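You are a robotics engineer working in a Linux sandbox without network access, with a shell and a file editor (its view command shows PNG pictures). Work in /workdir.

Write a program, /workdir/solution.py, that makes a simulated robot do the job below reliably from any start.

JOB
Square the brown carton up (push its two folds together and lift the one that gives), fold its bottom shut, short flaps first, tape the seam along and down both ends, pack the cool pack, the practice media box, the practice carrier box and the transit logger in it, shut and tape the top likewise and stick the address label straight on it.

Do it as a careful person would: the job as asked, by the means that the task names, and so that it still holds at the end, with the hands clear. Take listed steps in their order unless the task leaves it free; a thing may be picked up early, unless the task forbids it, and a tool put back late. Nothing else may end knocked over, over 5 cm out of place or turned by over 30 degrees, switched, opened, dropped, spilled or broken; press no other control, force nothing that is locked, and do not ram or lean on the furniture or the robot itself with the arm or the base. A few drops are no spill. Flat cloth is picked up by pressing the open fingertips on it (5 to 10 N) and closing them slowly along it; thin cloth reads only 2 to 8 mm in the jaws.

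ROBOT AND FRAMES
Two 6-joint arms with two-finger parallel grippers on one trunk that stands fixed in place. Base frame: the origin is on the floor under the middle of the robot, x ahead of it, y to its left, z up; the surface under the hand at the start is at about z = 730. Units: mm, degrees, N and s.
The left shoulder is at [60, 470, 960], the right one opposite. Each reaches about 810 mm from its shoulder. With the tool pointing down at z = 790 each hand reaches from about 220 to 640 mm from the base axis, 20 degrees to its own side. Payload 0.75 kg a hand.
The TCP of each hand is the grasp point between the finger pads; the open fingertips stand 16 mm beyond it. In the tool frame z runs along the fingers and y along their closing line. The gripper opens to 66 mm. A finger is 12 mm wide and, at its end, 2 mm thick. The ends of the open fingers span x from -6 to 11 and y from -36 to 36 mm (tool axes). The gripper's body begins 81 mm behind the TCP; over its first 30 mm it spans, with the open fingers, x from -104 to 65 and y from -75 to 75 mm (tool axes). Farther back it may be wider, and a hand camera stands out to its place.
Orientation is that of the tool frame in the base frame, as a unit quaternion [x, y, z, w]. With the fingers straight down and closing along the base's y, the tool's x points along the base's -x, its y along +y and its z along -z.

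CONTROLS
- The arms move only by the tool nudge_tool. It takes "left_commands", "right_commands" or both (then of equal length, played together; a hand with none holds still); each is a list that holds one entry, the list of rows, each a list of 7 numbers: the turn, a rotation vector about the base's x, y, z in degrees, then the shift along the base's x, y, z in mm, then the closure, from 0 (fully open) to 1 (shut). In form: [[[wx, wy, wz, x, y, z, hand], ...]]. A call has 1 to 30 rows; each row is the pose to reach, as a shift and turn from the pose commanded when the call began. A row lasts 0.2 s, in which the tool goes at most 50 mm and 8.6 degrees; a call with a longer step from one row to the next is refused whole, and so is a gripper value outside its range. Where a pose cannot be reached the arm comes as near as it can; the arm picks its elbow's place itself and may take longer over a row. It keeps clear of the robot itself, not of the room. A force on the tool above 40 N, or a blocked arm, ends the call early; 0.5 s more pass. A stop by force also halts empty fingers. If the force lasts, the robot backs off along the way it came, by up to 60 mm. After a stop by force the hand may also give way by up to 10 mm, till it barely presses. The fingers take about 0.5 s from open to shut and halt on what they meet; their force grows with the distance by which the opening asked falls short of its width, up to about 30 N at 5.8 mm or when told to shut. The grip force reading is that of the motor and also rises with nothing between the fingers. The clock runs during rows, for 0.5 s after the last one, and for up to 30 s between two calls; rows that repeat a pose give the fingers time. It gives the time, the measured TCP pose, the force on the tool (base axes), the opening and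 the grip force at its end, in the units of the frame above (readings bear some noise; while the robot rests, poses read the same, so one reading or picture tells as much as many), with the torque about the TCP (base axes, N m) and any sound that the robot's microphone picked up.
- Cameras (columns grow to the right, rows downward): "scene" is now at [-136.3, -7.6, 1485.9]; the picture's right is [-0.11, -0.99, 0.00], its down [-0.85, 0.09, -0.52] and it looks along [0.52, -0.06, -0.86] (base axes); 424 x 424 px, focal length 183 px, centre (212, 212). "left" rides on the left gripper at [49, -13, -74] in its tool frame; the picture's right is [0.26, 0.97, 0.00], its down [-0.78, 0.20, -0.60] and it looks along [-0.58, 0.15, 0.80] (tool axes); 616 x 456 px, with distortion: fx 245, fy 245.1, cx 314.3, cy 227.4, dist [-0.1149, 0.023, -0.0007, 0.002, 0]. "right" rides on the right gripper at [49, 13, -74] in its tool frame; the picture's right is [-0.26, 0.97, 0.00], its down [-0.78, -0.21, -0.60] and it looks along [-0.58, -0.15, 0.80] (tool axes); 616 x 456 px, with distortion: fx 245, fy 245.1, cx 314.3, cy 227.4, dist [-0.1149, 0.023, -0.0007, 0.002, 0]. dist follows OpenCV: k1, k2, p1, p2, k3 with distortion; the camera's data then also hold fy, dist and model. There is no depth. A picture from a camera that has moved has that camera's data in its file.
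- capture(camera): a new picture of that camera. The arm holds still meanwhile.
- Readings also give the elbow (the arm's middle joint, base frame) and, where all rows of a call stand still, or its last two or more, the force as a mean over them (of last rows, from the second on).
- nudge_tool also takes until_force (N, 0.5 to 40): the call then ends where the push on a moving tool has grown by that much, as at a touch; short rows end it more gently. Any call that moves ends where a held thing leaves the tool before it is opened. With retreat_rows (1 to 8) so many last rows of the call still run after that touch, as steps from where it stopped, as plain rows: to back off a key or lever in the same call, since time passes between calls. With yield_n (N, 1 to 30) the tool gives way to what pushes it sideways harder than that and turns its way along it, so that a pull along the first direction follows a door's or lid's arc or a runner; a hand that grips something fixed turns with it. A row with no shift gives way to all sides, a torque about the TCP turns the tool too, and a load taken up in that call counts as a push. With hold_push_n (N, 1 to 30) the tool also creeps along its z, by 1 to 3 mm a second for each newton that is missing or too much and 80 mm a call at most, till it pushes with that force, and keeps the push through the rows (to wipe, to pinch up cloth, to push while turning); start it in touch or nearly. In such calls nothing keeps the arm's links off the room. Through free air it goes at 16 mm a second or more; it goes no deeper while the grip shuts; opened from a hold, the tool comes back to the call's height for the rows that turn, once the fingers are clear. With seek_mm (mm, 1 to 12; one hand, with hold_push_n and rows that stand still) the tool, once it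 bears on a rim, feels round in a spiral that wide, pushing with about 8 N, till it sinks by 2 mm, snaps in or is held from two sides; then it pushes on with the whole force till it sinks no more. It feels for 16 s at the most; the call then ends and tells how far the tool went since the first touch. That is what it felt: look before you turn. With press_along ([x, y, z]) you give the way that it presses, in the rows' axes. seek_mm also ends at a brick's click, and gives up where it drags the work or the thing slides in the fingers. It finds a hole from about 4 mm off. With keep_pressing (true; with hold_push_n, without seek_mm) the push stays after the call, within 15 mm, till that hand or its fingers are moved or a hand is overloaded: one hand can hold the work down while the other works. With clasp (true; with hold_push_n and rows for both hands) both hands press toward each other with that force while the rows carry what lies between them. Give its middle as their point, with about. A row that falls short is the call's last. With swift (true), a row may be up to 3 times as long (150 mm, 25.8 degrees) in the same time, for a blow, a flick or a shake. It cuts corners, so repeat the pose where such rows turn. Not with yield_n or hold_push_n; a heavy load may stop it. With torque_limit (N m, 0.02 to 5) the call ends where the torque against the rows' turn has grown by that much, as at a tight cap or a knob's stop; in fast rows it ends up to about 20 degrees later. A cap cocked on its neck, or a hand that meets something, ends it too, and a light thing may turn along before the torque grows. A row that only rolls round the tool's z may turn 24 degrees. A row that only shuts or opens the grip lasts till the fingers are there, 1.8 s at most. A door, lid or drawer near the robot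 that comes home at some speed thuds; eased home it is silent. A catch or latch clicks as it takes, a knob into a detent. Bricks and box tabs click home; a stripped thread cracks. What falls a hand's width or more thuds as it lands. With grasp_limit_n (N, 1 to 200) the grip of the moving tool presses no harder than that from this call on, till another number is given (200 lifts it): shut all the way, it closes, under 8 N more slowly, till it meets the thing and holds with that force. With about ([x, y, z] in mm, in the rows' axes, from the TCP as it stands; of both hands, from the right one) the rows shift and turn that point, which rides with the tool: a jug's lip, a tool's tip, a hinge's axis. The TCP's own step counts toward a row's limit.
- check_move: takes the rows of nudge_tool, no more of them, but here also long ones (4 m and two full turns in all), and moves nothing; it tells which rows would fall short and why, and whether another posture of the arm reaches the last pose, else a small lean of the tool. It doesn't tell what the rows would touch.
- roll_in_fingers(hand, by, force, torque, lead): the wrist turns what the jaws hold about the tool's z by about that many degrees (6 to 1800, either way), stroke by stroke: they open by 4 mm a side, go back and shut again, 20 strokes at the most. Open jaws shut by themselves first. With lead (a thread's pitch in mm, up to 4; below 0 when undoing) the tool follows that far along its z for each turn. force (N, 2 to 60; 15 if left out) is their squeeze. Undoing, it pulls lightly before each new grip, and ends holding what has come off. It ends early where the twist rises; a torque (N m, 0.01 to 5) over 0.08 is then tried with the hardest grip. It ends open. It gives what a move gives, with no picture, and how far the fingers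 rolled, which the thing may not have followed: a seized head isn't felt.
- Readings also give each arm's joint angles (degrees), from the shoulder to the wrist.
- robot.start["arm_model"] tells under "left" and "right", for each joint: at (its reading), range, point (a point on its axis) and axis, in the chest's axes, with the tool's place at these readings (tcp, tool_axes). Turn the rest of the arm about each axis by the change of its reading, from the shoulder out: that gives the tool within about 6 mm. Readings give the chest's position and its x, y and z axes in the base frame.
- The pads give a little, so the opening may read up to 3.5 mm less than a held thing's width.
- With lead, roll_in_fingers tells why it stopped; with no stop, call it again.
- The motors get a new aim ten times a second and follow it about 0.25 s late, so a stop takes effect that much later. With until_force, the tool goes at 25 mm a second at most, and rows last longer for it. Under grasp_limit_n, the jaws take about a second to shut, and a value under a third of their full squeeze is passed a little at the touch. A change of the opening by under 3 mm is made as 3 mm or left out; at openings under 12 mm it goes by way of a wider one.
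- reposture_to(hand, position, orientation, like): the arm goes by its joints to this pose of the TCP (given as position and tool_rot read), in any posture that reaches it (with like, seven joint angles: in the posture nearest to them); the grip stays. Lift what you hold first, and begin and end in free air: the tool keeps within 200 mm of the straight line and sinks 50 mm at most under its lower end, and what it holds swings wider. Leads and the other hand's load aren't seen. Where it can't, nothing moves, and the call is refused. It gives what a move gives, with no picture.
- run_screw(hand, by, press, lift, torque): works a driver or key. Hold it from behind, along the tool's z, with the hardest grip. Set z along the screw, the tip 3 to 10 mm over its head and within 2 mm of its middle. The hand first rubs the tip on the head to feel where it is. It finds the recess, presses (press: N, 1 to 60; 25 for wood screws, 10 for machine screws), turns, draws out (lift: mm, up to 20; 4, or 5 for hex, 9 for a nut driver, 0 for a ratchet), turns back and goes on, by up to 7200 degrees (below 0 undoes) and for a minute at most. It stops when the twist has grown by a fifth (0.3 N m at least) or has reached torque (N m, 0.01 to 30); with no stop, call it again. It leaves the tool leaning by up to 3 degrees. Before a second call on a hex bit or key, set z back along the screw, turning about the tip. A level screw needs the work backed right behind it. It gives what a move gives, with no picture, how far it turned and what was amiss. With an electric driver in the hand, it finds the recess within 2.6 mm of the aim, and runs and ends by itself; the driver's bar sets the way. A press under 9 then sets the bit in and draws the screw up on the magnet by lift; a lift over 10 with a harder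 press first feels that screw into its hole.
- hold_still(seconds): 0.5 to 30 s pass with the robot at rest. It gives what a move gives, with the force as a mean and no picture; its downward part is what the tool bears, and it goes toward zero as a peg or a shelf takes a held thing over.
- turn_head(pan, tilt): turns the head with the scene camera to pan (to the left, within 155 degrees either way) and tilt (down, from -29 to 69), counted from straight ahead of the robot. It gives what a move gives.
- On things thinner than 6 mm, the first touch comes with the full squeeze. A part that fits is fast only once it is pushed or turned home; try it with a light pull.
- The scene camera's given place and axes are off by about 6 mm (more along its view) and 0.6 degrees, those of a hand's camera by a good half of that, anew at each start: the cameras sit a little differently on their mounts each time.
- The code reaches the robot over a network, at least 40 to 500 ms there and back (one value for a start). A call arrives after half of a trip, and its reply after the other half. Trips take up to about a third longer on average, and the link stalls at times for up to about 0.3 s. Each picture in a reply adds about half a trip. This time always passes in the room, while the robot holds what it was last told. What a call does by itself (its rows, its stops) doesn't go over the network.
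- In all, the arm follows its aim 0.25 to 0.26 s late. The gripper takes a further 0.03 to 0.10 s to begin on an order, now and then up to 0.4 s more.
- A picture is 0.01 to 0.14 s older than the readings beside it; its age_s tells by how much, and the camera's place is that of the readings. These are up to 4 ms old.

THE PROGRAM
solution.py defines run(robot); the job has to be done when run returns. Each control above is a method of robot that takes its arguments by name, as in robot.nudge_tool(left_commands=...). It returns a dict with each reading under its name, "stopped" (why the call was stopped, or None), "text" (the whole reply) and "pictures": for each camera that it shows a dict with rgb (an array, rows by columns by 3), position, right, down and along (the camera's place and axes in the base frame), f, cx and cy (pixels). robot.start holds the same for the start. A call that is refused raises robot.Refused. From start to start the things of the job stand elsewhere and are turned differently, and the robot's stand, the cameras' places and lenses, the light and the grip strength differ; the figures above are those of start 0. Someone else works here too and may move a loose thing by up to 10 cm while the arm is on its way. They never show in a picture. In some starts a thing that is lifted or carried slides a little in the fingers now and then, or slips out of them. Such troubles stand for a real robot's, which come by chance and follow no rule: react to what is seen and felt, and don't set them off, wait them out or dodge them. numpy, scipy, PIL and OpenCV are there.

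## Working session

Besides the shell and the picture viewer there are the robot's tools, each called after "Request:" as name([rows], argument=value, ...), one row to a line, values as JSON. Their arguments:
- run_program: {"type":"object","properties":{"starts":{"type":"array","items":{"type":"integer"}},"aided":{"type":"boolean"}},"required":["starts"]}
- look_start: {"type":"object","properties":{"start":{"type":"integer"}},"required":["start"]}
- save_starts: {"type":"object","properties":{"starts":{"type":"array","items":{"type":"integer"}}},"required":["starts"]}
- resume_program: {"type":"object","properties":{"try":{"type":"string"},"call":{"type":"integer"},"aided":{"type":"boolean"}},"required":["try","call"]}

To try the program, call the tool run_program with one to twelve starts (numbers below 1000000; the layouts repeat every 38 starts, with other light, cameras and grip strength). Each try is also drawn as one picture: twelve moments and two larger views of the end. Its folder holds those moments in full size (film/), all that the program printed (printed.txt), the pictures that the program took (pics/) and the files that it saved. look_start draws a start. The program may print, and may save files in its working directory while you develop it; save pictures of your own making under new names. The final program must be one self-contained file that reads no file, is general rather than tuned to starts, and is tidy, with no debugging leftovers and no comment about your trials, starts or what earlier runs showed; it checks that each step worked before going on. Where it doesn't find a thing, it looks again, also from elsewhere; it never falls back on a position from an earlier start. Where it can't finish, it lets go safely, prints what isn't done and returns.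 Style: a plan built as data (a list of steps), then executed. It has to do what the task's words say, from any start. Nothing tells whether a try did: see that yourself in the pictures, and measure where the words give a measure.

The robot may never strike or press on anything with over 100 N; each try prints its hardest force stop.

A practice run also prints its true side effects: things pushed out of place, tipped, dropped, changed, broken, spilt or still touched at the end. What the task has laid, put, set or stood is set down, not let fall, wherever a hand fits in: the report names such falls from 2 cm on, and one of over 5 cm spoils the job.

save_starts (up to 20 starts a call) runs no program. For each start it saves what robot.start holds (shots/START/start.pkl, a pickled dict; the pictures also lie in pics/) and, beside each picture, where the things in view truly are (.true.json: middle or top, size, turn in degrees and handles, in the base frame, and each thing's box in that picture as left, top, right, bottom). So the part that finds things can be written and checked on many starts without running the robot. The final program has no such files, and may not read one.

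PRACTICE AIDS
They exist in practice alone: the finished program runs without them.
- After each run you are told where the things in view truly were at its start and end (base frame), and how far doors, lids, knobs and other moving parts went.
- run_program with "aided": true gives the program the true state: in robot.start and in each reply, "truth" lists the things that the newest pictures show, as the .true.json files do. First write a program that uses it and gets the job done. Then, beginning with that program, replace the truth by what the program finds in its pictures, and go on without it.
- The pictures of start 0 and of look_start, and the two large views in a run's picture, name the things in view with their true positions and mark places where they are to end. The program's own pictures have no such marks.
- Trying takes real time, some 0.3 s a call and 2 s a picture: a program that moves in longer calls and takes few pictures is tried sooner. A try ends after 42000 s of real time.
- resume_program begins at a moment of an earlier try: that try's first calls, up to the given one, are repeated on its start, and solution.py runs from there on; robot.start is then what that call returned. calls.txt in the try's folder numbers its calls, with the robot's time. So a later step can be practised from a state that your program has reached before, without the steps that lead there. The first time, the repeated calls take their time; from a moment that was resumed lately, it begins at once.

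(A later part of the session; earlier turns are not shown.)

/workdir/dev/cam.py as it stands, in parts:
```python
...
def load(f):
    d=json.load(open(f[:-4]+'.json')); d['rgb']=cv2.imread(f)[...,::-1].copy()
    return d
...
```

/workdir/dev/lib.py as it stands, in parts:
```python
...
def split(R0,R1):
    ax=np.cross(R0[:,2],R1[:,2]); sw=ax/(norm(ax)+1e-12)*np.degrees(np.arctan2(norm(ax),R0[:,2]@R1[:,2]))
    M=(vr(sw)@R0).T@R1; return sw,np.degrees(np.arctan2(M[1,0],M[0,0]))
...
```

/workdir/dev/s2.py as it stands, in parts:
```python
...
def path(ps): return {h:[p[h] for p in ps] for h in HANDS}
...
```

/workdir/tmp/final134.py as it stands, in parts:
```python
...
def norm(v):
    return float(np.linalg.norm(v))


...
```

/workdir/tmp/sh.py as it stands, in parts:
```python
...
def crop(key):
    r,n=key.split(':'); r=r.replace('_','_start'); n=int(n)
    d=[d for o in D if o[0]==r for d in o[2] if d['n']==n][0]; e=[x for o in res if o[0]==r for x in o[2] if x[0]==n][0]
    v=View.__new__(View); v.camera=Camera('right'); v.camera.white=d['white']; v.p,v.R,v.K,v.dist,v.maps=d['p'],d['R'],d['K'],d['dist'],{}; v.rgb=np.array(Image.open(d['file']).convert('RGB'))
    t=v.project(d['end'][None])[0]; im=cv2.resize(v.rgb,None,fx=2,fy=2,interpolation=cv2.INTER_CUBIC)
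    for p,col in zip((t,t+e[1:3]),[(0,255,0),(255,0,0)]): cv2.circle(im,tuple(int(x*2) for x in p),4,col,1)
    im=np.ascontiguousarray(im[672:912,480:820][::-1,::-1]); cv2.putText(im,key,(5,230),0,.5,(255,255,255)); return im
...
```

View /workdir/runs/134_start365/film.png

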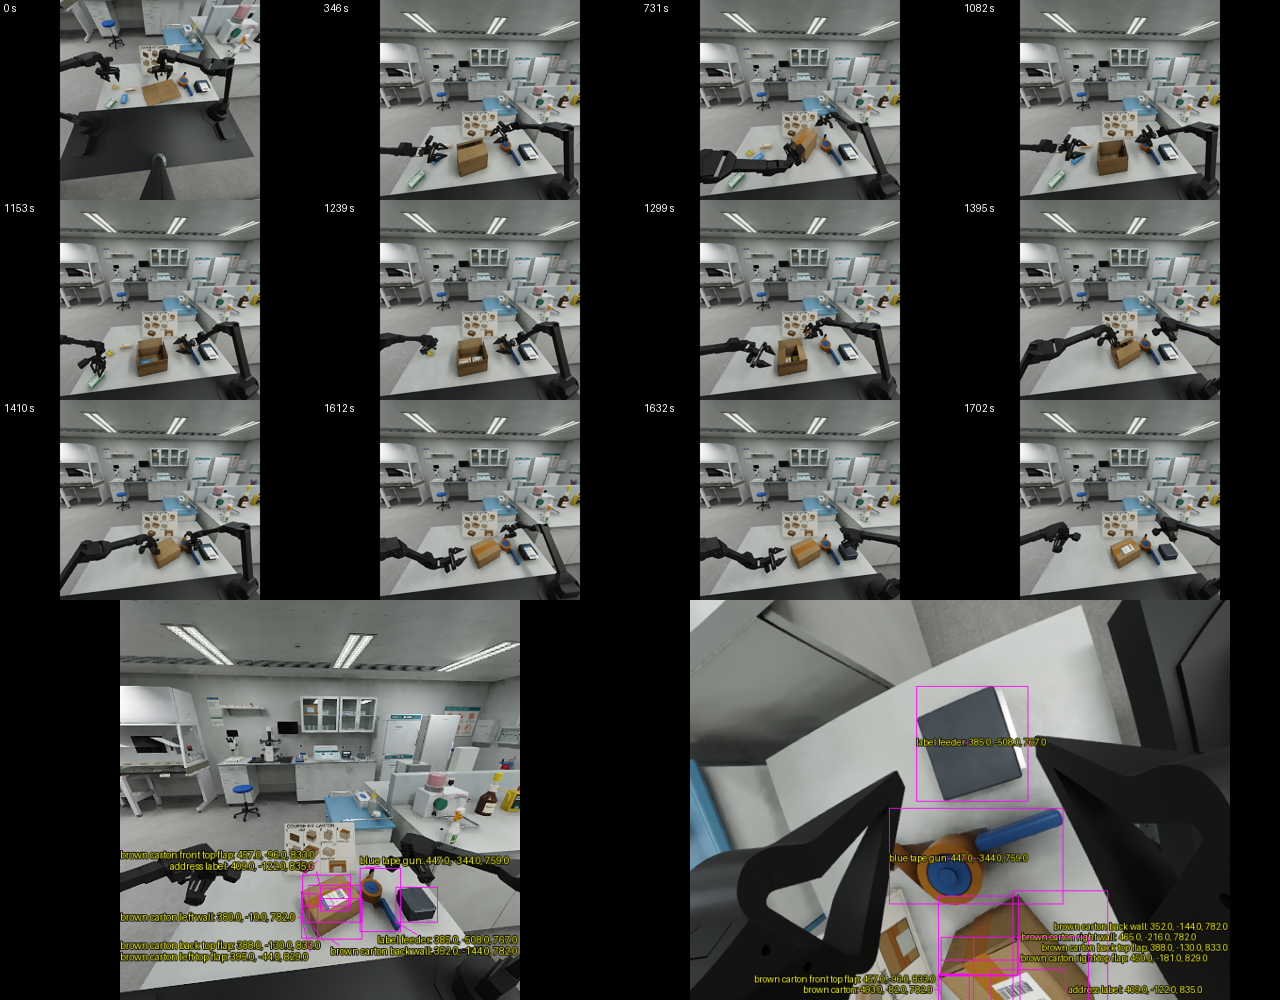

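```bash
cd /workdir && grep -n "def inspect" -A32 src/*.py | cut -d- -f2- | head -60; grep -n "def tape_seam" -A60 src/h_tape.py; ls runs/134_start363/pics | tail -40 | tr '\n' ' '; tail -5 runs/134_start363/calls.txt
```

```text
src/g_carton.py:303:def inspect(job):
304-    """Look at the carton from both ends, to see how far its flaps are folded."""
305-    def lookout(arm):
306-        """The hand follows the carton's turn only so far as the wrist goes and it stays short of the leaflet."""
307-        turns = min(24 - job.box.yaw, 0) + arm.side * np.arange(0, 41, 10)
308-        poses = [job.box.lid.tip((0, 185 * arm.side, 55), rot_z(turn) @ sideways(arm, 80)) for turn in turns]
309-        return max(poses, key=lambda pose: min(LEAFLET_ZONE.gap(arm.surface(pose)), 0))
310-
311-    job.travel({arm: lookout(arm) for arm in job.rig.arms})
312-    views, free = job.rig.look("scene", *job.rig.arms), dict.fromkeys(FLAPS, 24)
313-    box, agreement = job.box.fitted(views, **free)
314-    if agreement < 0.9:
315-        raise Trouble("the carton does not stand as it should")
316-    if not job.taped:
317-        upright = box._replace(near=min(box.near, 0), far=min(box.far, 0))
318-        box = box.or_else(upright.fitted(views, x=0, y=0, yaw=0, near=16, far=16)[0], views)
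319-    job.box = box._replace(**{flap: min(getattr(box, flap), 90) for flap in FLAPS})
320-    return views
321-
322-
323-def spread_flaps(job):
324-    """Bend the long flaps outward, to let the hand in."""
325-    rig = job.rig
326-
327-    def hands(box, angle, back=0.0, up=0.0):
328-        c, s = cos_sin(angle)
329-        station = {}
330-        for arm in rig.arms:
331-            mirror = vec(-arm.side, 1, 1)
332-            outward = vec(c, 0, -s) * mirror
333-            point = vec(75 + 55 * s, 0, 55 * c + up) * mirror - outward * (back + 4)
334-            R = rot_y(arm.side * (12 - angle / 10)) @ sideways(arm, 40)
335-            station[arm] = box.rim.tip(point, R, ZERO if back else outward * 4.5, SHUT)
324:def tape_seam(job):
325-    """The left hand holds the flaps shut while the right one runs the gun up one end, along the seam and down the other."""
326-    rig, (left, right) = job.rig, job.rig.arms
327-
328-    def astride(box, z, press=0.0):
329-        middle = FLAP / 2 * (cos_sin(box.near)[1] - cos_sin(box.far)[1]) * min(z / 50, 1)
330-        return {left: box.lid.tip((middle, 70, z), rot_z(-8) @ sideways(left, 28), -Z * press)}
331-
332-    def on_far_flap(z, press=0.0):
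333-        return {left: job.box.lid.tip((60, 92, z), rot_z(-42) @ sideways(left, 68), -Z * press, SHUT)}
334-
335-    def run_the_gun():
336-        gun.insist(gun.up_the_end)
337-        rig.move(gun.at(-WALL - 3, 10, force=(3, 1)), gun.at(-WALL, 26), speed=5, turn=3)
338-        gun.land(LANDING)
339-        gun.insist(gun.along_the_top, -62)
340-        gun.overhang += np.clip(gun.roller()[2] - 12, -10, 10)
341-        gun.insist(gun.along_the_top, -25)
342-        job.taped = True
343-        rig.move(astride(job.box, 45), speed=6)
344-        rig.move(on_far_flap(35), speed=15)
345-        rig.settle(left, tries=2)
346-        rig.move(on_far_flap(0, 12), speed=5)
347-        gun.insist(gun.along_the_top, 108)
348-        gun.insist(gun.down_the_end)
349-        gun.cut()
350-
351-    slide_box(job, TAPING_SPOT, 20)
352-    job.park(right)
353-    box = job.approach(None, lambda box: astride(box, 95))
354-    rig.move(astride(box, 62), speed=20)
355-    rig.settle(left, tries=2)
356-    rig.move(astride(box, 0, 10), speed=6)
357-    job.box = box._replace(**dict.fromkeys(FLAPS, 90))
358-    job.see_box()
359-    gun = take_gun(job)
360-    job.travel(gun.at(-150, 70), speed=14, turn=3.5)
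361-    try:
362-        run_the_gun()
363-    except Trouble:
364-        gun.withdraw()
365-        raise
366-    rig.move(on_far_flap(50), speed=8)
367-    if not succeeds("putting the tape gun back", put_gun_back, job):
368-        recover(job)
369-    if bare_spots(job):  # the look is askew if the carton has shifted
370-        slide_box(job, TAPING_SPOT, 35)
371-        if bare_spots(job):
372-            raise Trouble("the tape has gaps")
373-    job.box = job.box._replace(**dict.fromkeys(FLAPS, 90))
662_right.json 662_right.png 672_scene.json 672_scene.png 673_left.json 673_left.png 674_right.json 674_right.png 676_scene.json 676_scene.png 677_right.json 677_right.png 684_scene.json 684_scene.png 685_right.json 685_right.png 686_scene.json 686_scene.png 687_left.json 687_left.png 690_scene.json 690_scene.png 697_left.json 697_left.png 704_left.json 704_left.png 706_scene.json 706_scene.png 707_left.json 707_left.png 708_right.json 708_right.png 722_scene.json 722_scene.png 723_left.json 723_left.png 724_right.json 724_right.png 725_left.json 725_left.png 687 1007.2 s capture
688 1007.3 s capture
689 1007.4 s capture
690 1007.5 s capture
691 1013.6 s nudge_tool
```

```bash
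cd /workdir && cat > tmp/ends.py <<'E'
import sys,glob,os,json,numpy as np,cv2
from PIL import Image
run=sys.argv[1]; which=sys.argv[2]; ims=[]
for d in sorted(glob.glob(f'/workdir/runs/{run}_start*')):
    names={int(os.path.basename(f).split('_')[0]):os.path.basename(f)[:-4] for f in glob.glob(d+'/pics/*.png')}
    tr=[]
    for n in sorted(names):
        if 'scene' in names[n] and 'left' in names.get(n+1,'') and 'right' in names.get(n+2,''):
            a=json.load(open(f'{d}/pics/{names[n+1]}.json')); b=json.load(open(f'{d}/pics/{names[n+2]}.json'))
            pa,pb=np.array(a['position']),np.array(b['position'])
            tr.append((n,pa,pb))
    if which=='list':
        print(d)
        for n,pa,pb in tr: print(n,pa.round(),pb.round(),round(np.linalg.norm(pa-pb)))
        break
    n=tr[-1][0]
    for k in (1,2):
        im=np.array(Image.open(f'{d}/pics/{names[n+k]}.png').convert('RGB'))[::-1,::-1]
        im=cv2.resize(im[60:400,110:500],(320,280),interpolation=cv2.INTER_AREA); cv2.putText(im,d[-3:],(4,16),0,.6,(255,0,0),2); ims.append(im)
Image.fromarray(np.vstack([np.hstack(ims[i:i+6]) for i in range(0,len(ims),6)])).save('/workdir/tmp/m.png') if ims else 0
E
python3 tmp/ends.py 134 list; python3 tmp/ends.py 134 last
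```

```text
/workdir/runs/134_start363
27 [ 330.  380. 1080.] [ 331. -469. 1077.] 850
71 [352. 128. 898.] [ 335. -150.  896.] 279
79 [340. 164. 898.] [ 351. -116.  894.] 280
83 [344. 159. 899.] [ 345. -118.  894.] 277
88 [398. 159. 910.] [ 400. -181.  906.] 340
92 [399. 159. 846.] [ 404. -181.  844.] 340
109 [396. 181. 873.] [ 401. -161.  937.] 347
113 [395. 213. 904.] [ 351. -199.  930.] 416
117 [400. 199. 855.] [ 341. -187.  881.] 391
132 [ 410.  378. 1028.] [ 339. -110. 1022.] 493
136 [351. 340. 967.] [ 376. -176.  894.] 522
140 [354. 307. 891.] [ 375. -142.  814.] 455
151 [ 422.  298. 1008.] [ 365. -254. 1020.] 556
155 [ 350.  275. 1042.] [ 405. -217. 1036.] 495
159 [ 355.  236. 1020.] [ 401. -179. 1016.] 418
169 [ 347.  288. 1027.] [ 407. -232. 1019.] 523
173 [ 286.  183. 1104.] [ 468. -114. 1110.] 348
194 [ 351.  291. 1023.] [ 406. -228. 1019.] 521
198 [ 425.   75. 1096.] [ 2.620e+02 -1.000e+00  1.103e+03] 180
209 [ 336.  292. 1026.] [ 407. -226. 1018.] 522
213 [286. 289. 929.] [ 435. -229.  944.] 539
217 [298. 250. 859.] [ 421. -206.  875.] 473
224 [293. 119. 929.] [ 521. -367.  943.] 536
230 [ 408.  -47. 1099.] [ 338. -464. 1074.] 424
235 [ 409.  -45. 1004.] [ 338. -464. 1074.] 431
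346 [ 332.  131. 1027.] [ 533. -347. 1019.] 518
351 [ 316.  122. 1002.] [ 541. -362.  902.] 543
355 [337.  75. 905.] [ 518. -332.  799.] 458
366 [339. 301. 930.] [ 365. -263.  923.] 564
371 [ 330.   37. 1046.] [3.990e+02 1.000e+00 1.061e+03] 79
378 [353. 283. 952.] [ 377. -240.  944.] 523
486 [341. 280. 968.] [ 379. -215.  961.] 496
490 [344. 238. 950.] [ 379. -181.  941.] 420
497 [340. 288. 952.] [ 386. -231.  944.] 521
501 [ 272.  183. 1032.] [ 462. -122. 1033.] 359
517 [341. 288. 955.] [ 386. -233.  945.] 523
521 [ 418.   65. 1022.] [ 246.   -0. 1026.] 185
531 [342. 291. 955.] [ 378. -232.  945.] 525
536 [313. 295. 856.] [ 370. -245.  891.] 544
540 [311. 260. 785.] [ 367. -213.  822.] 477
549 [302. 125. 858.] [ 511. -370.  892.] 538
555 [ 406.  -47. 1030.] [ 338. -464. 1072.] 425
562 [402. -50. 930.] [ 338. -464. 1072.] 442
672 [328. 128. 954.] [ 527. -352.  949.] 520
706 [384.  18. 990.] [ 450. -183.  985.] 212
722 [384.  18. 990.] [ 450. -181.  983.] 210
```

View /workdir/tmp/m.png

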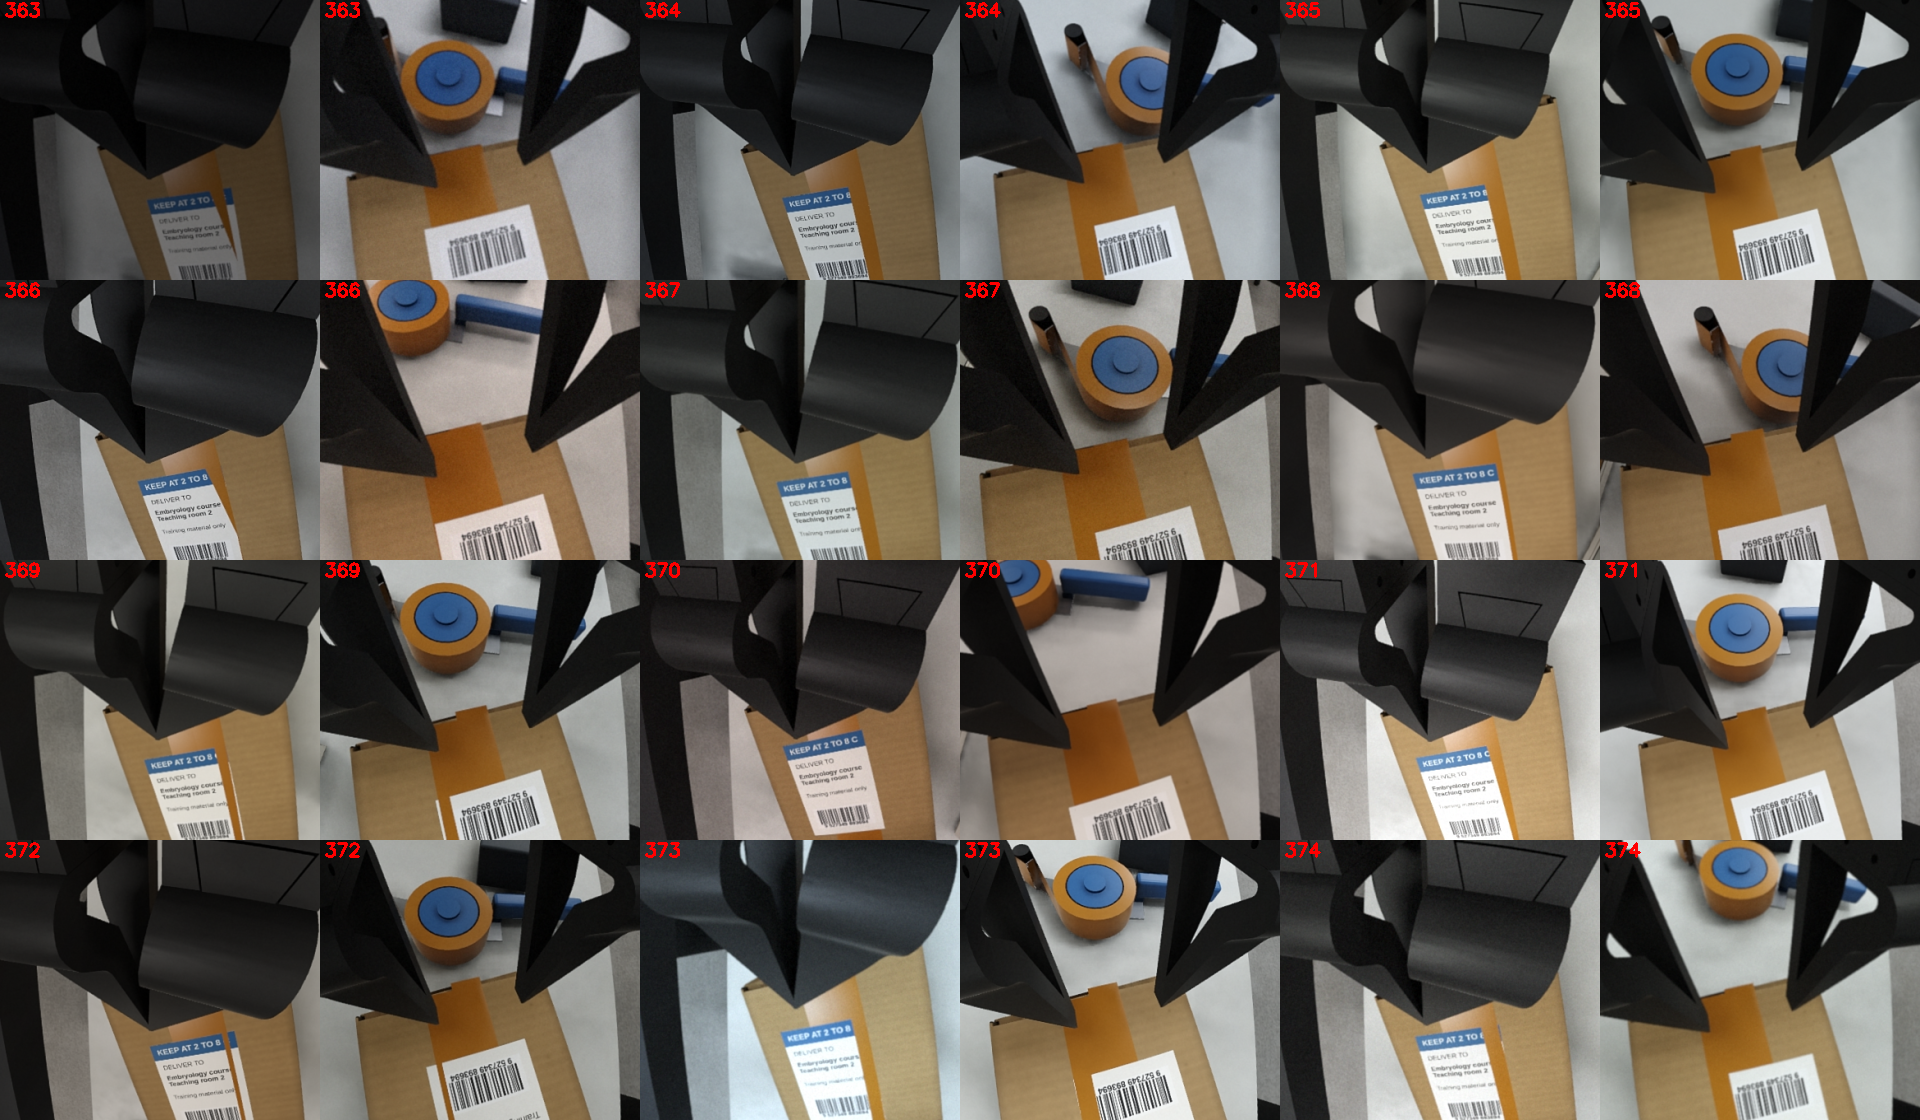

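```bash
cd /workdir; cat > tmp/ends.py <<'E'
import sys,glob,os,json,numpy as np,cv2
from PIL import Image
run=sys.argv[1]; which=sys.argv[2]; ims=[]
for d in sorted(glob.glob(f'/workdir/runs/{run}_start*')):
    names={int(os.path.basename(f).split('_')[0]):os.path.basename(f)[:-4] for f in glob.glob(d+'/pics/*.png')}
    tr=[]
    for n in sorted(names):
        if 'scene' in names[n] and 'left' in names.get(n+1,'') and 'right' in names.get(n+2,''):
            a=json.load(open(f'{d}/pics/{names[n+1]}.json')); b=json.load(open(f'{d}/pics/{names[n+2]}.json'))
            pa,pb=np.array(a['position']),np.array(b['position'])
            z=952 if which=='top' else 1023
            if abs(pa[2]-z)<25 and abs(pb[2]-z)<25 and abs(np.linalg.norm(pa-pb)-520)<30 and pa[1]+pb[1]<-100: tr.append(n)
    n=tr[-1]
    for k in (1,2):
        im=np.array(Image.open(f'{d}/pics/{names[n+k]}.png').convert('RGB'))[::-1,::-1]
        im=cv2.resize(im[150:430,150:470],(320,280),interpolation=cv2.INTER_AREA); cv2.putText(im,d[-3:],(4,16),0,.6,(255,0,0),2); ims.append(im)
while len(ims)%6: ims.append(ims[0]*0)
Image.fromarray(np.vstack([np.hstack(ims[i:i+6]) for i in range(0,len(ims),6)])).save(f'/workdir/tmp/m_{which}.png')
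E
python3 tmp/ends.py 134 top; python3 tmp/ends.py 134 bottom
```

```text
  File "/workdir/tmp/ends.py", line 13, in <module>
    n=tr[-1]
      ~~^^^^
IndexError: list index out of range
Traceback (most recent call last):
  File "/workdir/tmp/ends.py", line 13, in <module>
    n=tr[-1]
      ~~^^^^
IndexError: list index out of range
```

View /workdir/tmp/m_top.png

```text
The path /workdir/tmp/m_top.png does not exist. Please provide a valid path.
```

View /workdir/tmp/m_bottom.png

```text
The path /workdir/tmp/m_bottom.png does not exist. Please provide a valid path.
```

```bash
cd /workdir && sed -i 's/<25 and abs(pb\[2\]-z)<25 and abs(np.linalg.norm(pa-pb)-520)<30 and pa\[1\]+pb\[1\]<-100/<32 and abs(pb[2]-z)<32 and abs(np.linalg.norm(pa-pb)-520)<45 and pa[1]+pb[1]<-60/; s/^    n=tr\[-1\]/    if not tr: print("none",d); continue\n    n=tr[-1]/' tmp/ends.py && python3 tmp/ends.py 134 top; python3 tmp/ends.py 134 bottom; for d in runs/134_*; do echo $d $(ls $d/pics | wc -l) $(ls $d/pics | sort -n | tail -1); done
```

```text
runs/134_start363 548 725_left.png
runs/134_start364 582 760_left.png
runs/134_start365 790 1063_left.png
runs/134_start366 594 778_left.png
runs/134_start367 556 738_left.png
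runs/134_start368 670 884_left.png
runs/134_start369 594 786_left.png
runs/134_start370 568 754_left.png
runs/134_start371 572 763_left.png
runs/134_start372 548 704_left.png
runs/134_start373 602 772_left.png
runs/134_start374 654 837_left.png
```

View /workdir/tmp/m_top.png

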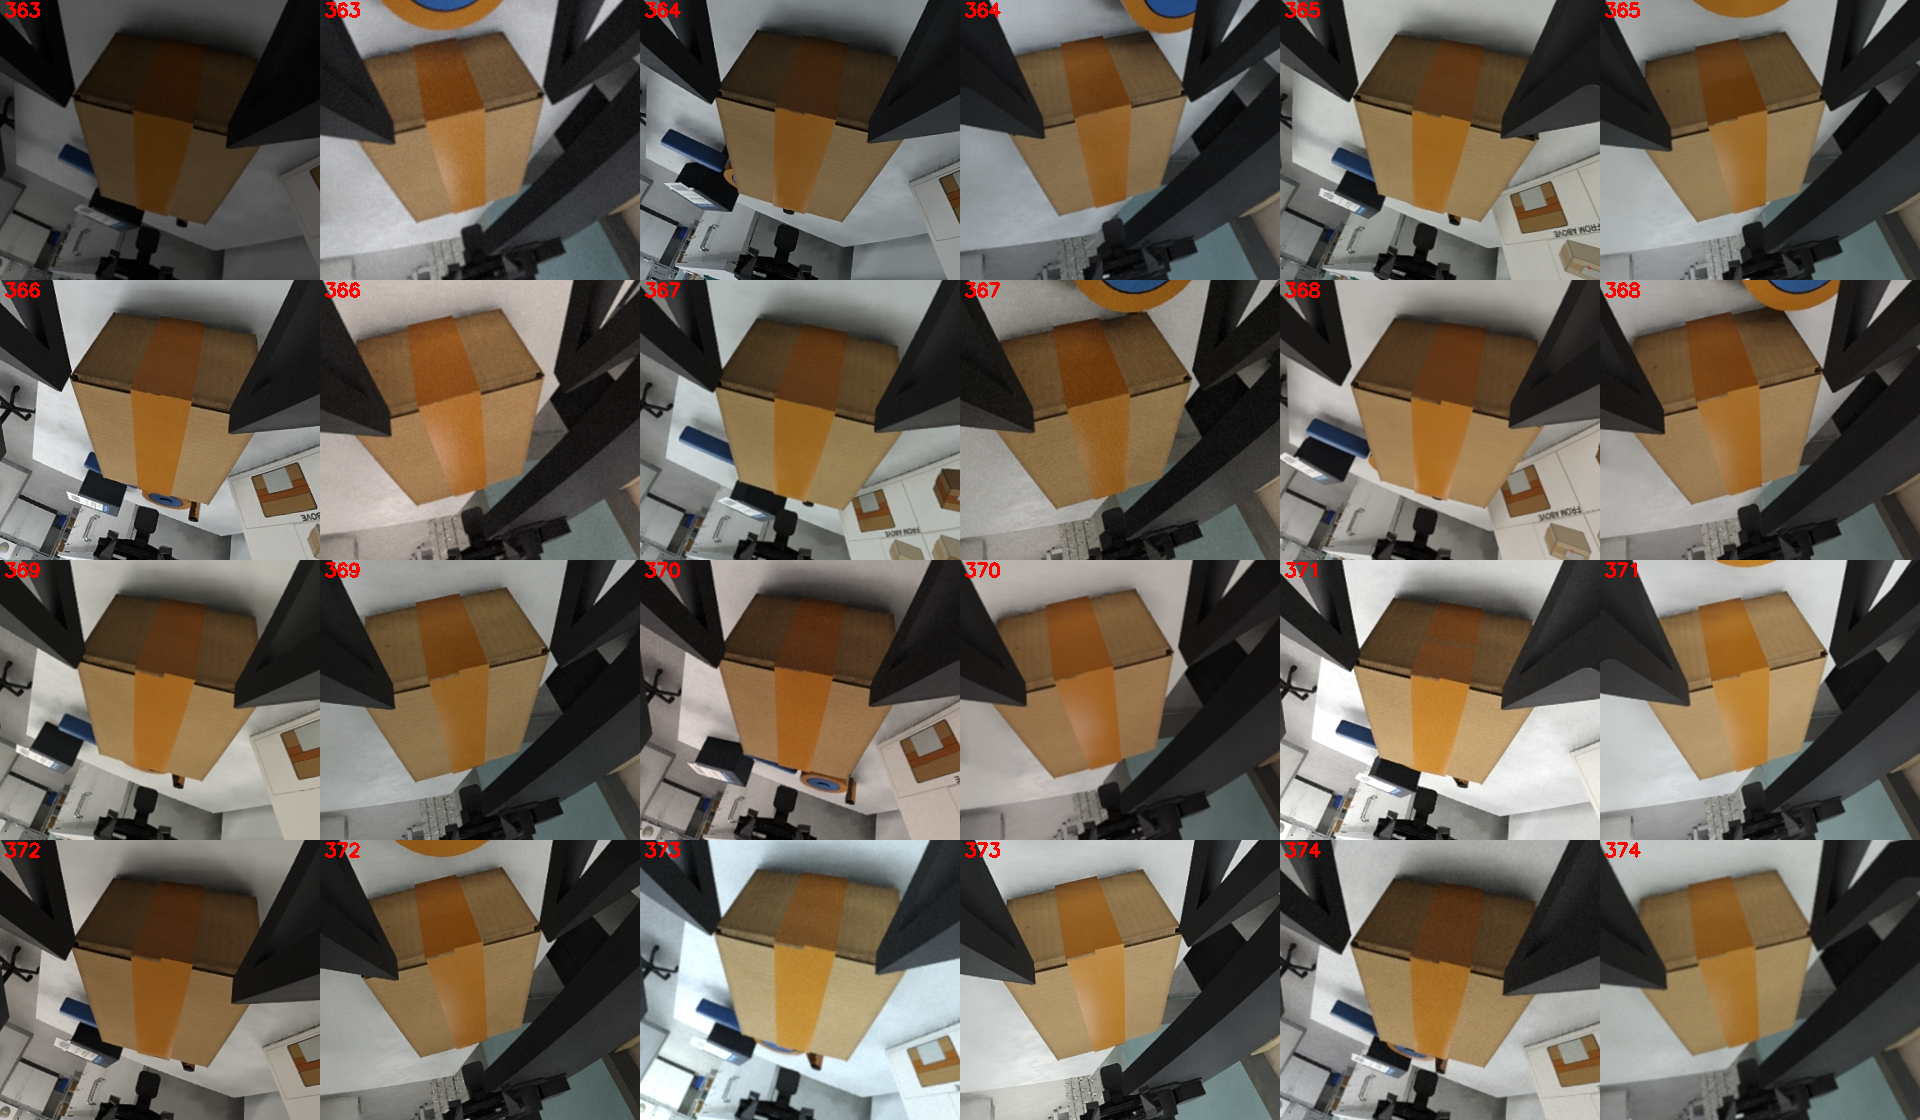

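View /workdir/tmp/m_bottom.png

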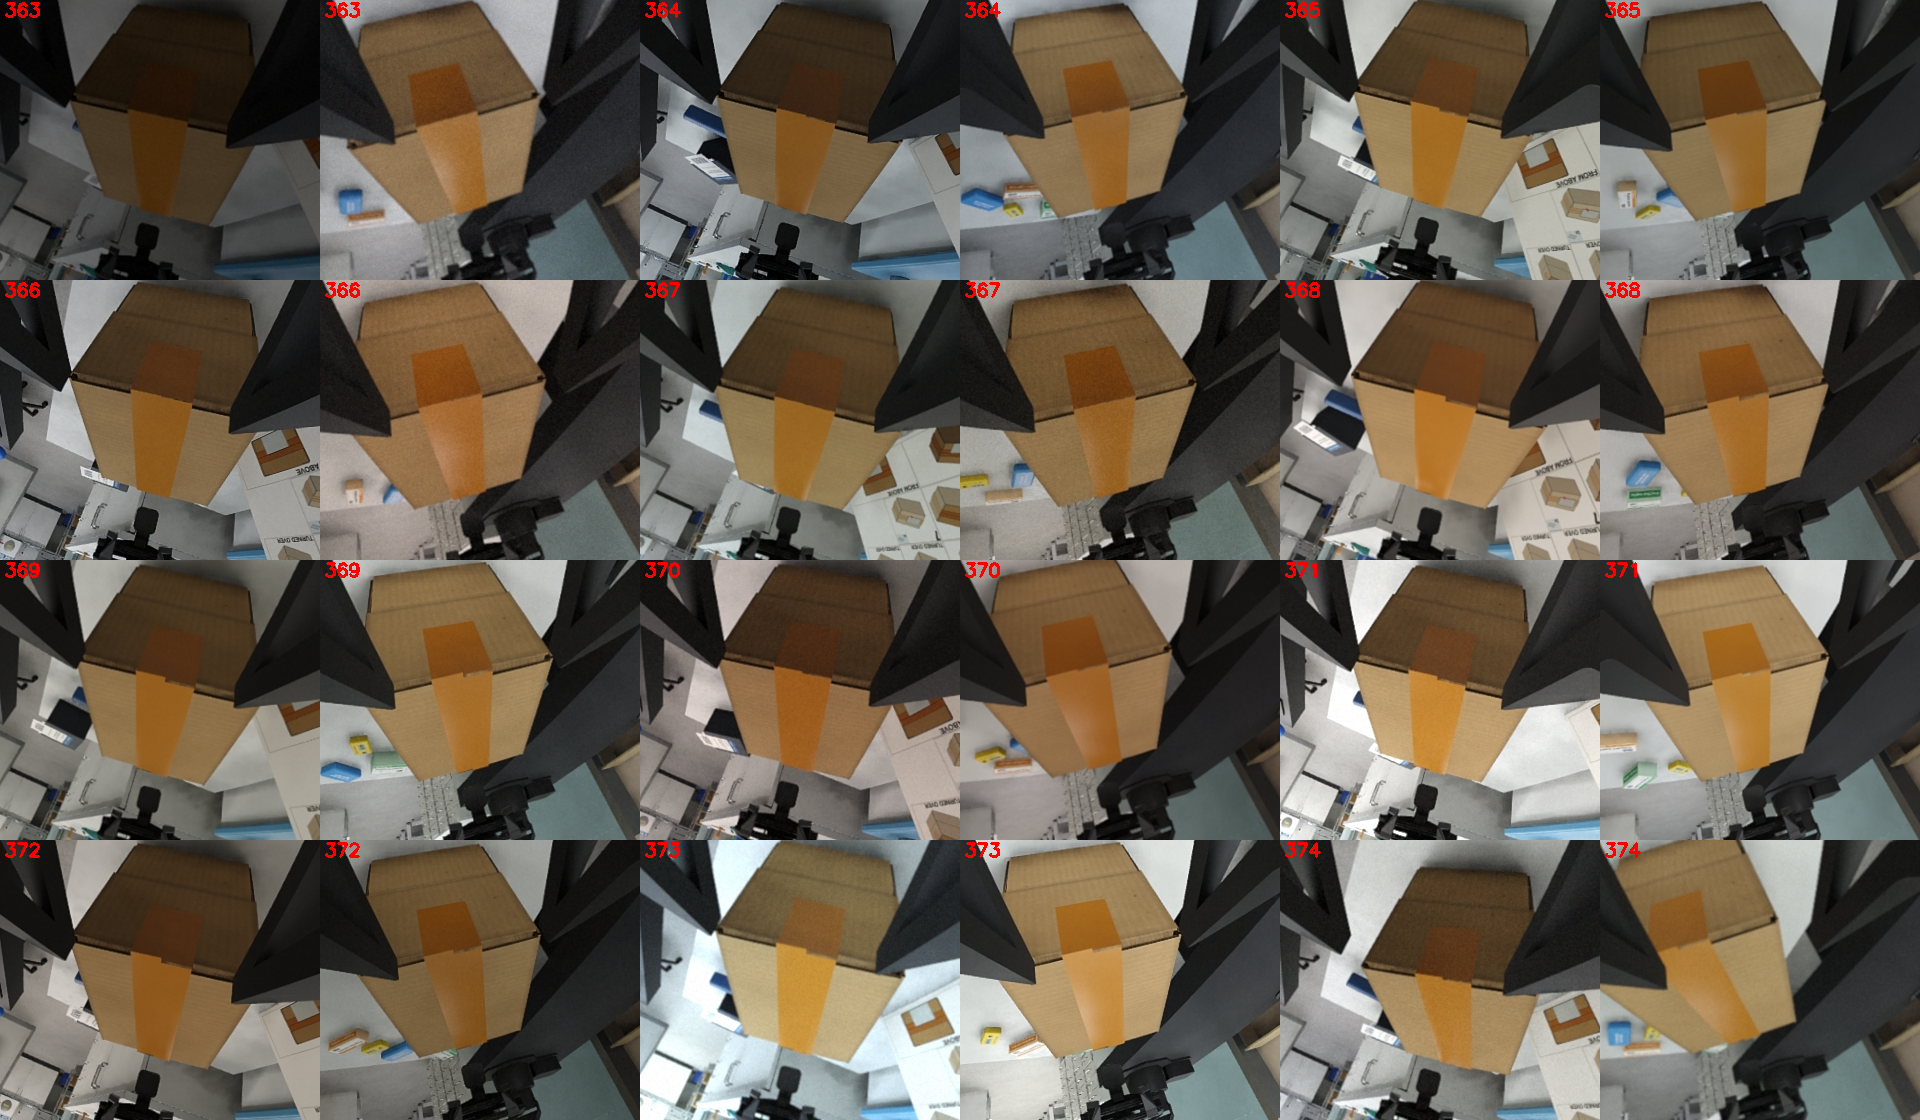

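```bash
cd /workdir && python3 - <<'E'
from PIL import Image
im=Image.open('tmp/m_top.png').crop((1280,560,1600,840)).resize((960,840),Image.BICUBIC); im.save('tmp/m.png')
E
grep -n "def bare_spots" -B22 -A28 src/h_tape.py; sed -n 153,200p src/h_tape.py
```

```text
284-def fetch_fallen_gun(job):
285-    """Draw a gun that has slipped out of the fingers back to its place."""
286-    rig, arm, home = job.rig, job.rig.right, job.gun_home
287-
288-    def hand(back):
289-        gun = fallen(*values)
290-        return {arm: Pose(gun.p + gun.R @ (GUN_GRIP + Z * back), gun.R @ GUN_HOLD, closure(50))}
291-
292-    values = find_fallen_gun(job)
293-    job.travel(hand(98))
294-    for back in (45, 4):
295-        values, _ = fit(fallen_model, values, (4, 4, 2, 2), rig.look("scene", arm), pull=10)
296-        rig.move(hand(back), speed=10)
297-    pose = home.pose(GUN_GRIP + Z * 4, GUN_HOLD, grip=closure(38))
298-    rig.move({arm: arm.goal.gripping(SHUT)}, hold=3)
299-    note_gun_held(job, home, pose)
300-    job.fallen = None
301-    rig.move(*gun_way(job, home)[int(abs(values[3]) / 9)::-1], speed=6, turn=2)
302-    set_down(job, arm, home, pose)
303-    job.park(arm)
304-
305-
306:def bare_spots(job):
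307-    """The spots along the seam and down both ends where the card shows no stronger colour than beside them."""
308-    scene, *hands = inspect(job)
309-    box, ends = job.box, dict(zip((1, -1), hands))
310-    spots = [([scene, ends[np.sign(y)]], y, 0) for y in range(-102, 103, 12)]
311-    spots += [([ends[side]], side * HALF_LENGTH, -depth) for side in ends for depth in (12, 22, 32, 40)]
312-
313-    def stronger(values, view, y, z):
314-        on, beside = (np.median(sample(values, view, box.lid.world([[(side * x, y, z) for x in xs] for side in (1, -1)])))
315-                      for xs in ((8, 12, 16), (33, 38, 43)))
316-        return on > 1.2 * beside
317-
318-    def taped(view, y, z):
319-        return stronger(colours(view)[1], view, y, z) or z == 0 and stronger(excess_red(view), view, y, z)
320-
321-    return [(y, z) for witnesses, y, z in spots if not any(taped(view, y, z) for view in witnesses)]
322-
323-
324-def tape_seam(job):
325-    """The left hand holds the flaps shut while the right one runs the gun up one end, along the seam and down the other."""
326-    rig, (left, right) = job.rig, job.rig.arms
327-
328-    def astride(box, z, press=0.0):
329-        middle = FLAP / 2 * (cos_sin(box.near)[1] - cos_sin(box.far)[1]) * min(z / 50, 1)
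330-        return {left: box.lid.tip((middle, 70, z), rot_z(-8) @ sideways(left, 28), -Z * press)}
331-
332-    def on_far_flap(z, press=0.0):
333-        return {left: job.box.lid.tip((60, 92, z), rot_z(-42) @ sideways(left, 68), -Z * press, SHUT)}
334-
    def down_the_end(self, attempt):
        """The roller is drawn ever harder against the wall till tape comes, and only then goes a step further down."""
        if attempt:
            self.withdraw()
            self.land(70)
            self.roll(108)
        self.rig.move(self.at(118, 12, force=(1.5, -6)), self.at(WALL + 2, 9, -42, (1, -1)), speed=3, turn=2)
        self.measure()
        self.rig.move(self.at(WALL + 6, -14, -68), speed=4, turn=2)
        self.measure()
        y, z, height = WALL + 2, -14, self.roller()[2]
        x, aim, push, most, laid = 0, -9, 2.5, 11, 0
        while push < most and abs(x) < 25 and -64 < height < 2 and laid > -45:
            z += np.clip(aim - height, -14, 4)
            heading = np.interp(self.job.box.lid.z + z, (48, 82), (-60, -69))  # the hand has to stay above the robot's stand
            taken = self.lay(self.at(y - 2, z, heading, (-push, 0)), speed=2.5, turn=1.2)
            x, _, height = self.roller(self.seen_slip())
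            before, y = y, np.clip(self.roller()[1], WALL - 16, WALL + 2)
            if laid < -35 and y < before - 5:  # the carton begins to give way
                break
            if taken:
                aim, push, laid = max(height - 14, -51), max(push + 0.3, 4.5), height
                most = min(most, push + 2.5) if laid < -35 else most
            else:
                aim, push = aim - 1, push + 1
        return laid < -35

    def withdraw(self):
        """Take the roller off the wall that it may be on, and up."""
        _, y, z = self.roller()
        if z < 10 and abs(y) > 100 + min(z, 0):
            y = np.sign(y) * (WALL + 10)
        self.rig.move(self.at(y, z), speed=3, turn=2)
        self.rig.move(self.at(y, max(z, 34)), speed=6, turn=2)
        self.rig.settle(self.arm, within=6, tries=2)

    def cut(self):
        """Tip the blade against the tape and draw the gun away."""
        z = self.roller()[2]
        self.rig.move(self.at(WALL - 5, z, -34, (-7, 0)), speed=3, turn=2)
        self.rig.move(self.at(WALL + 16, z + 5), self.at(WALL + 16, 45), self.at(0, 70), self.at(-145, 60), speed=14, turn=3)


def gun_way(job, place, allowance=ZERO, slip=0.0):
    """Stations by which the gun leaves the table. It is tipped onto its head, for held level it would swivel in the fingers."""
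    arm, blocks = job.rig.right, job.obstacles(but=GUN)

    def tipped(angle, aside):
```

View /workdir/tmp/m.png

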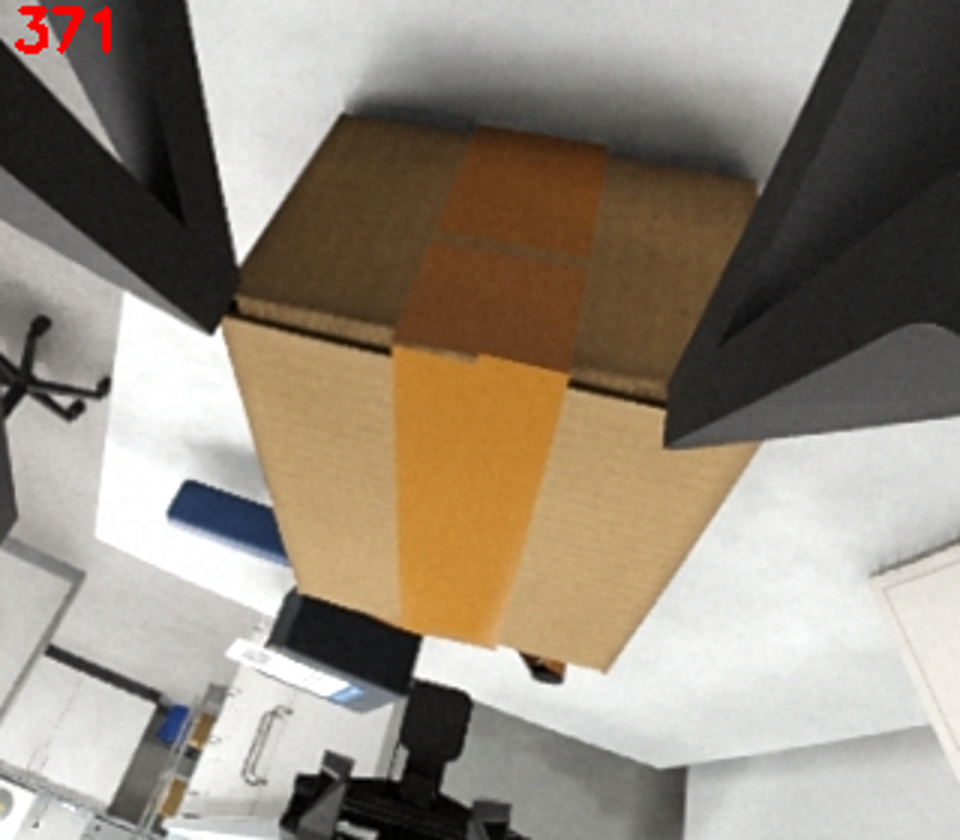

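```bash
cd /workdir; cat tmp/vb.py; cmp solution.py tmp/final134.py && echo same
```

```text
import glob,pickle,sys
from PIL import Image
for f in sorted(glob.glob('/workdir/src/[a-z]_*.py')): exec(compile(open(f).read(),f,'exec'))
np.set_printoptions(precision=1,suppress=True,linewidth=200)
def I(v): return '['+' '.join('%d'%round(x) for x in np.ravel(v))+']'
def views(run):
    out={}; f=open(f'/workdir/runs/{run}/views.pkl','rb')
    pics=sorted(glob.glob(f'/workdir/runs/{run}/pics/*.png'),key=lambda p:int(p.split('/')[-1].split('_')[0])); calls=[int(l.split()[0]) for l in open(f'/workdir/runs/{run}/calls.txt') if 'capture' in l]; files=dict(zip(calls[::-1],pics[::-1]))
    while True:
        try: n,name,white,p,R,K,dist,now,T,yaw,shift,box,who=pickle.load(f)
        except EOFError: return out
        v=View.__new__(View); v.camera=Camera(name); v.camera.white=white; v.p,v.R,v.K,v.dist,v.maps=p,R,K,dist,{}; v.T=T; v.box=box and Box(*box); v.who=who; v.now=now and Pose(*now); v.mine=lambda p,yaw=yaw,shift=shift:np.asarray(p,float)@rot_z(yaw).T+shift
        v.file=files.get(n); out[n]=v
def load(V,*ns):
    for n in ns: V[n].rgb=np.array(Image.open(V[n].file).convert('RGB'))
    return [V[n] for n in ns]
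def draw(vs,faces,out='/workdir/tmp/m.png',scale=1):
    ims=[]
    for v in vs:
        im=v.rgb.copy()
        for F,col in zip(faces,[(255,0,0),(0,255,0),(0,0,255)]):
            for face in outline(F,8): cv2.polylines(im,[(v.project(face)*16).astype(np.int32)],True,col,1,cv2.LINE_AA,4)
        if v.camera.name!='scene': im=im[::-1,::-1]
        ims.append(np.pad(im,((0,456-len(im)),(0,0),(0,0))))
    Image.fromarray(cv2.resize(np.hstack(ims),None,fx=scale,fy=scale,interpolation=cv2.INTER_AREA)).save(out)
same
```

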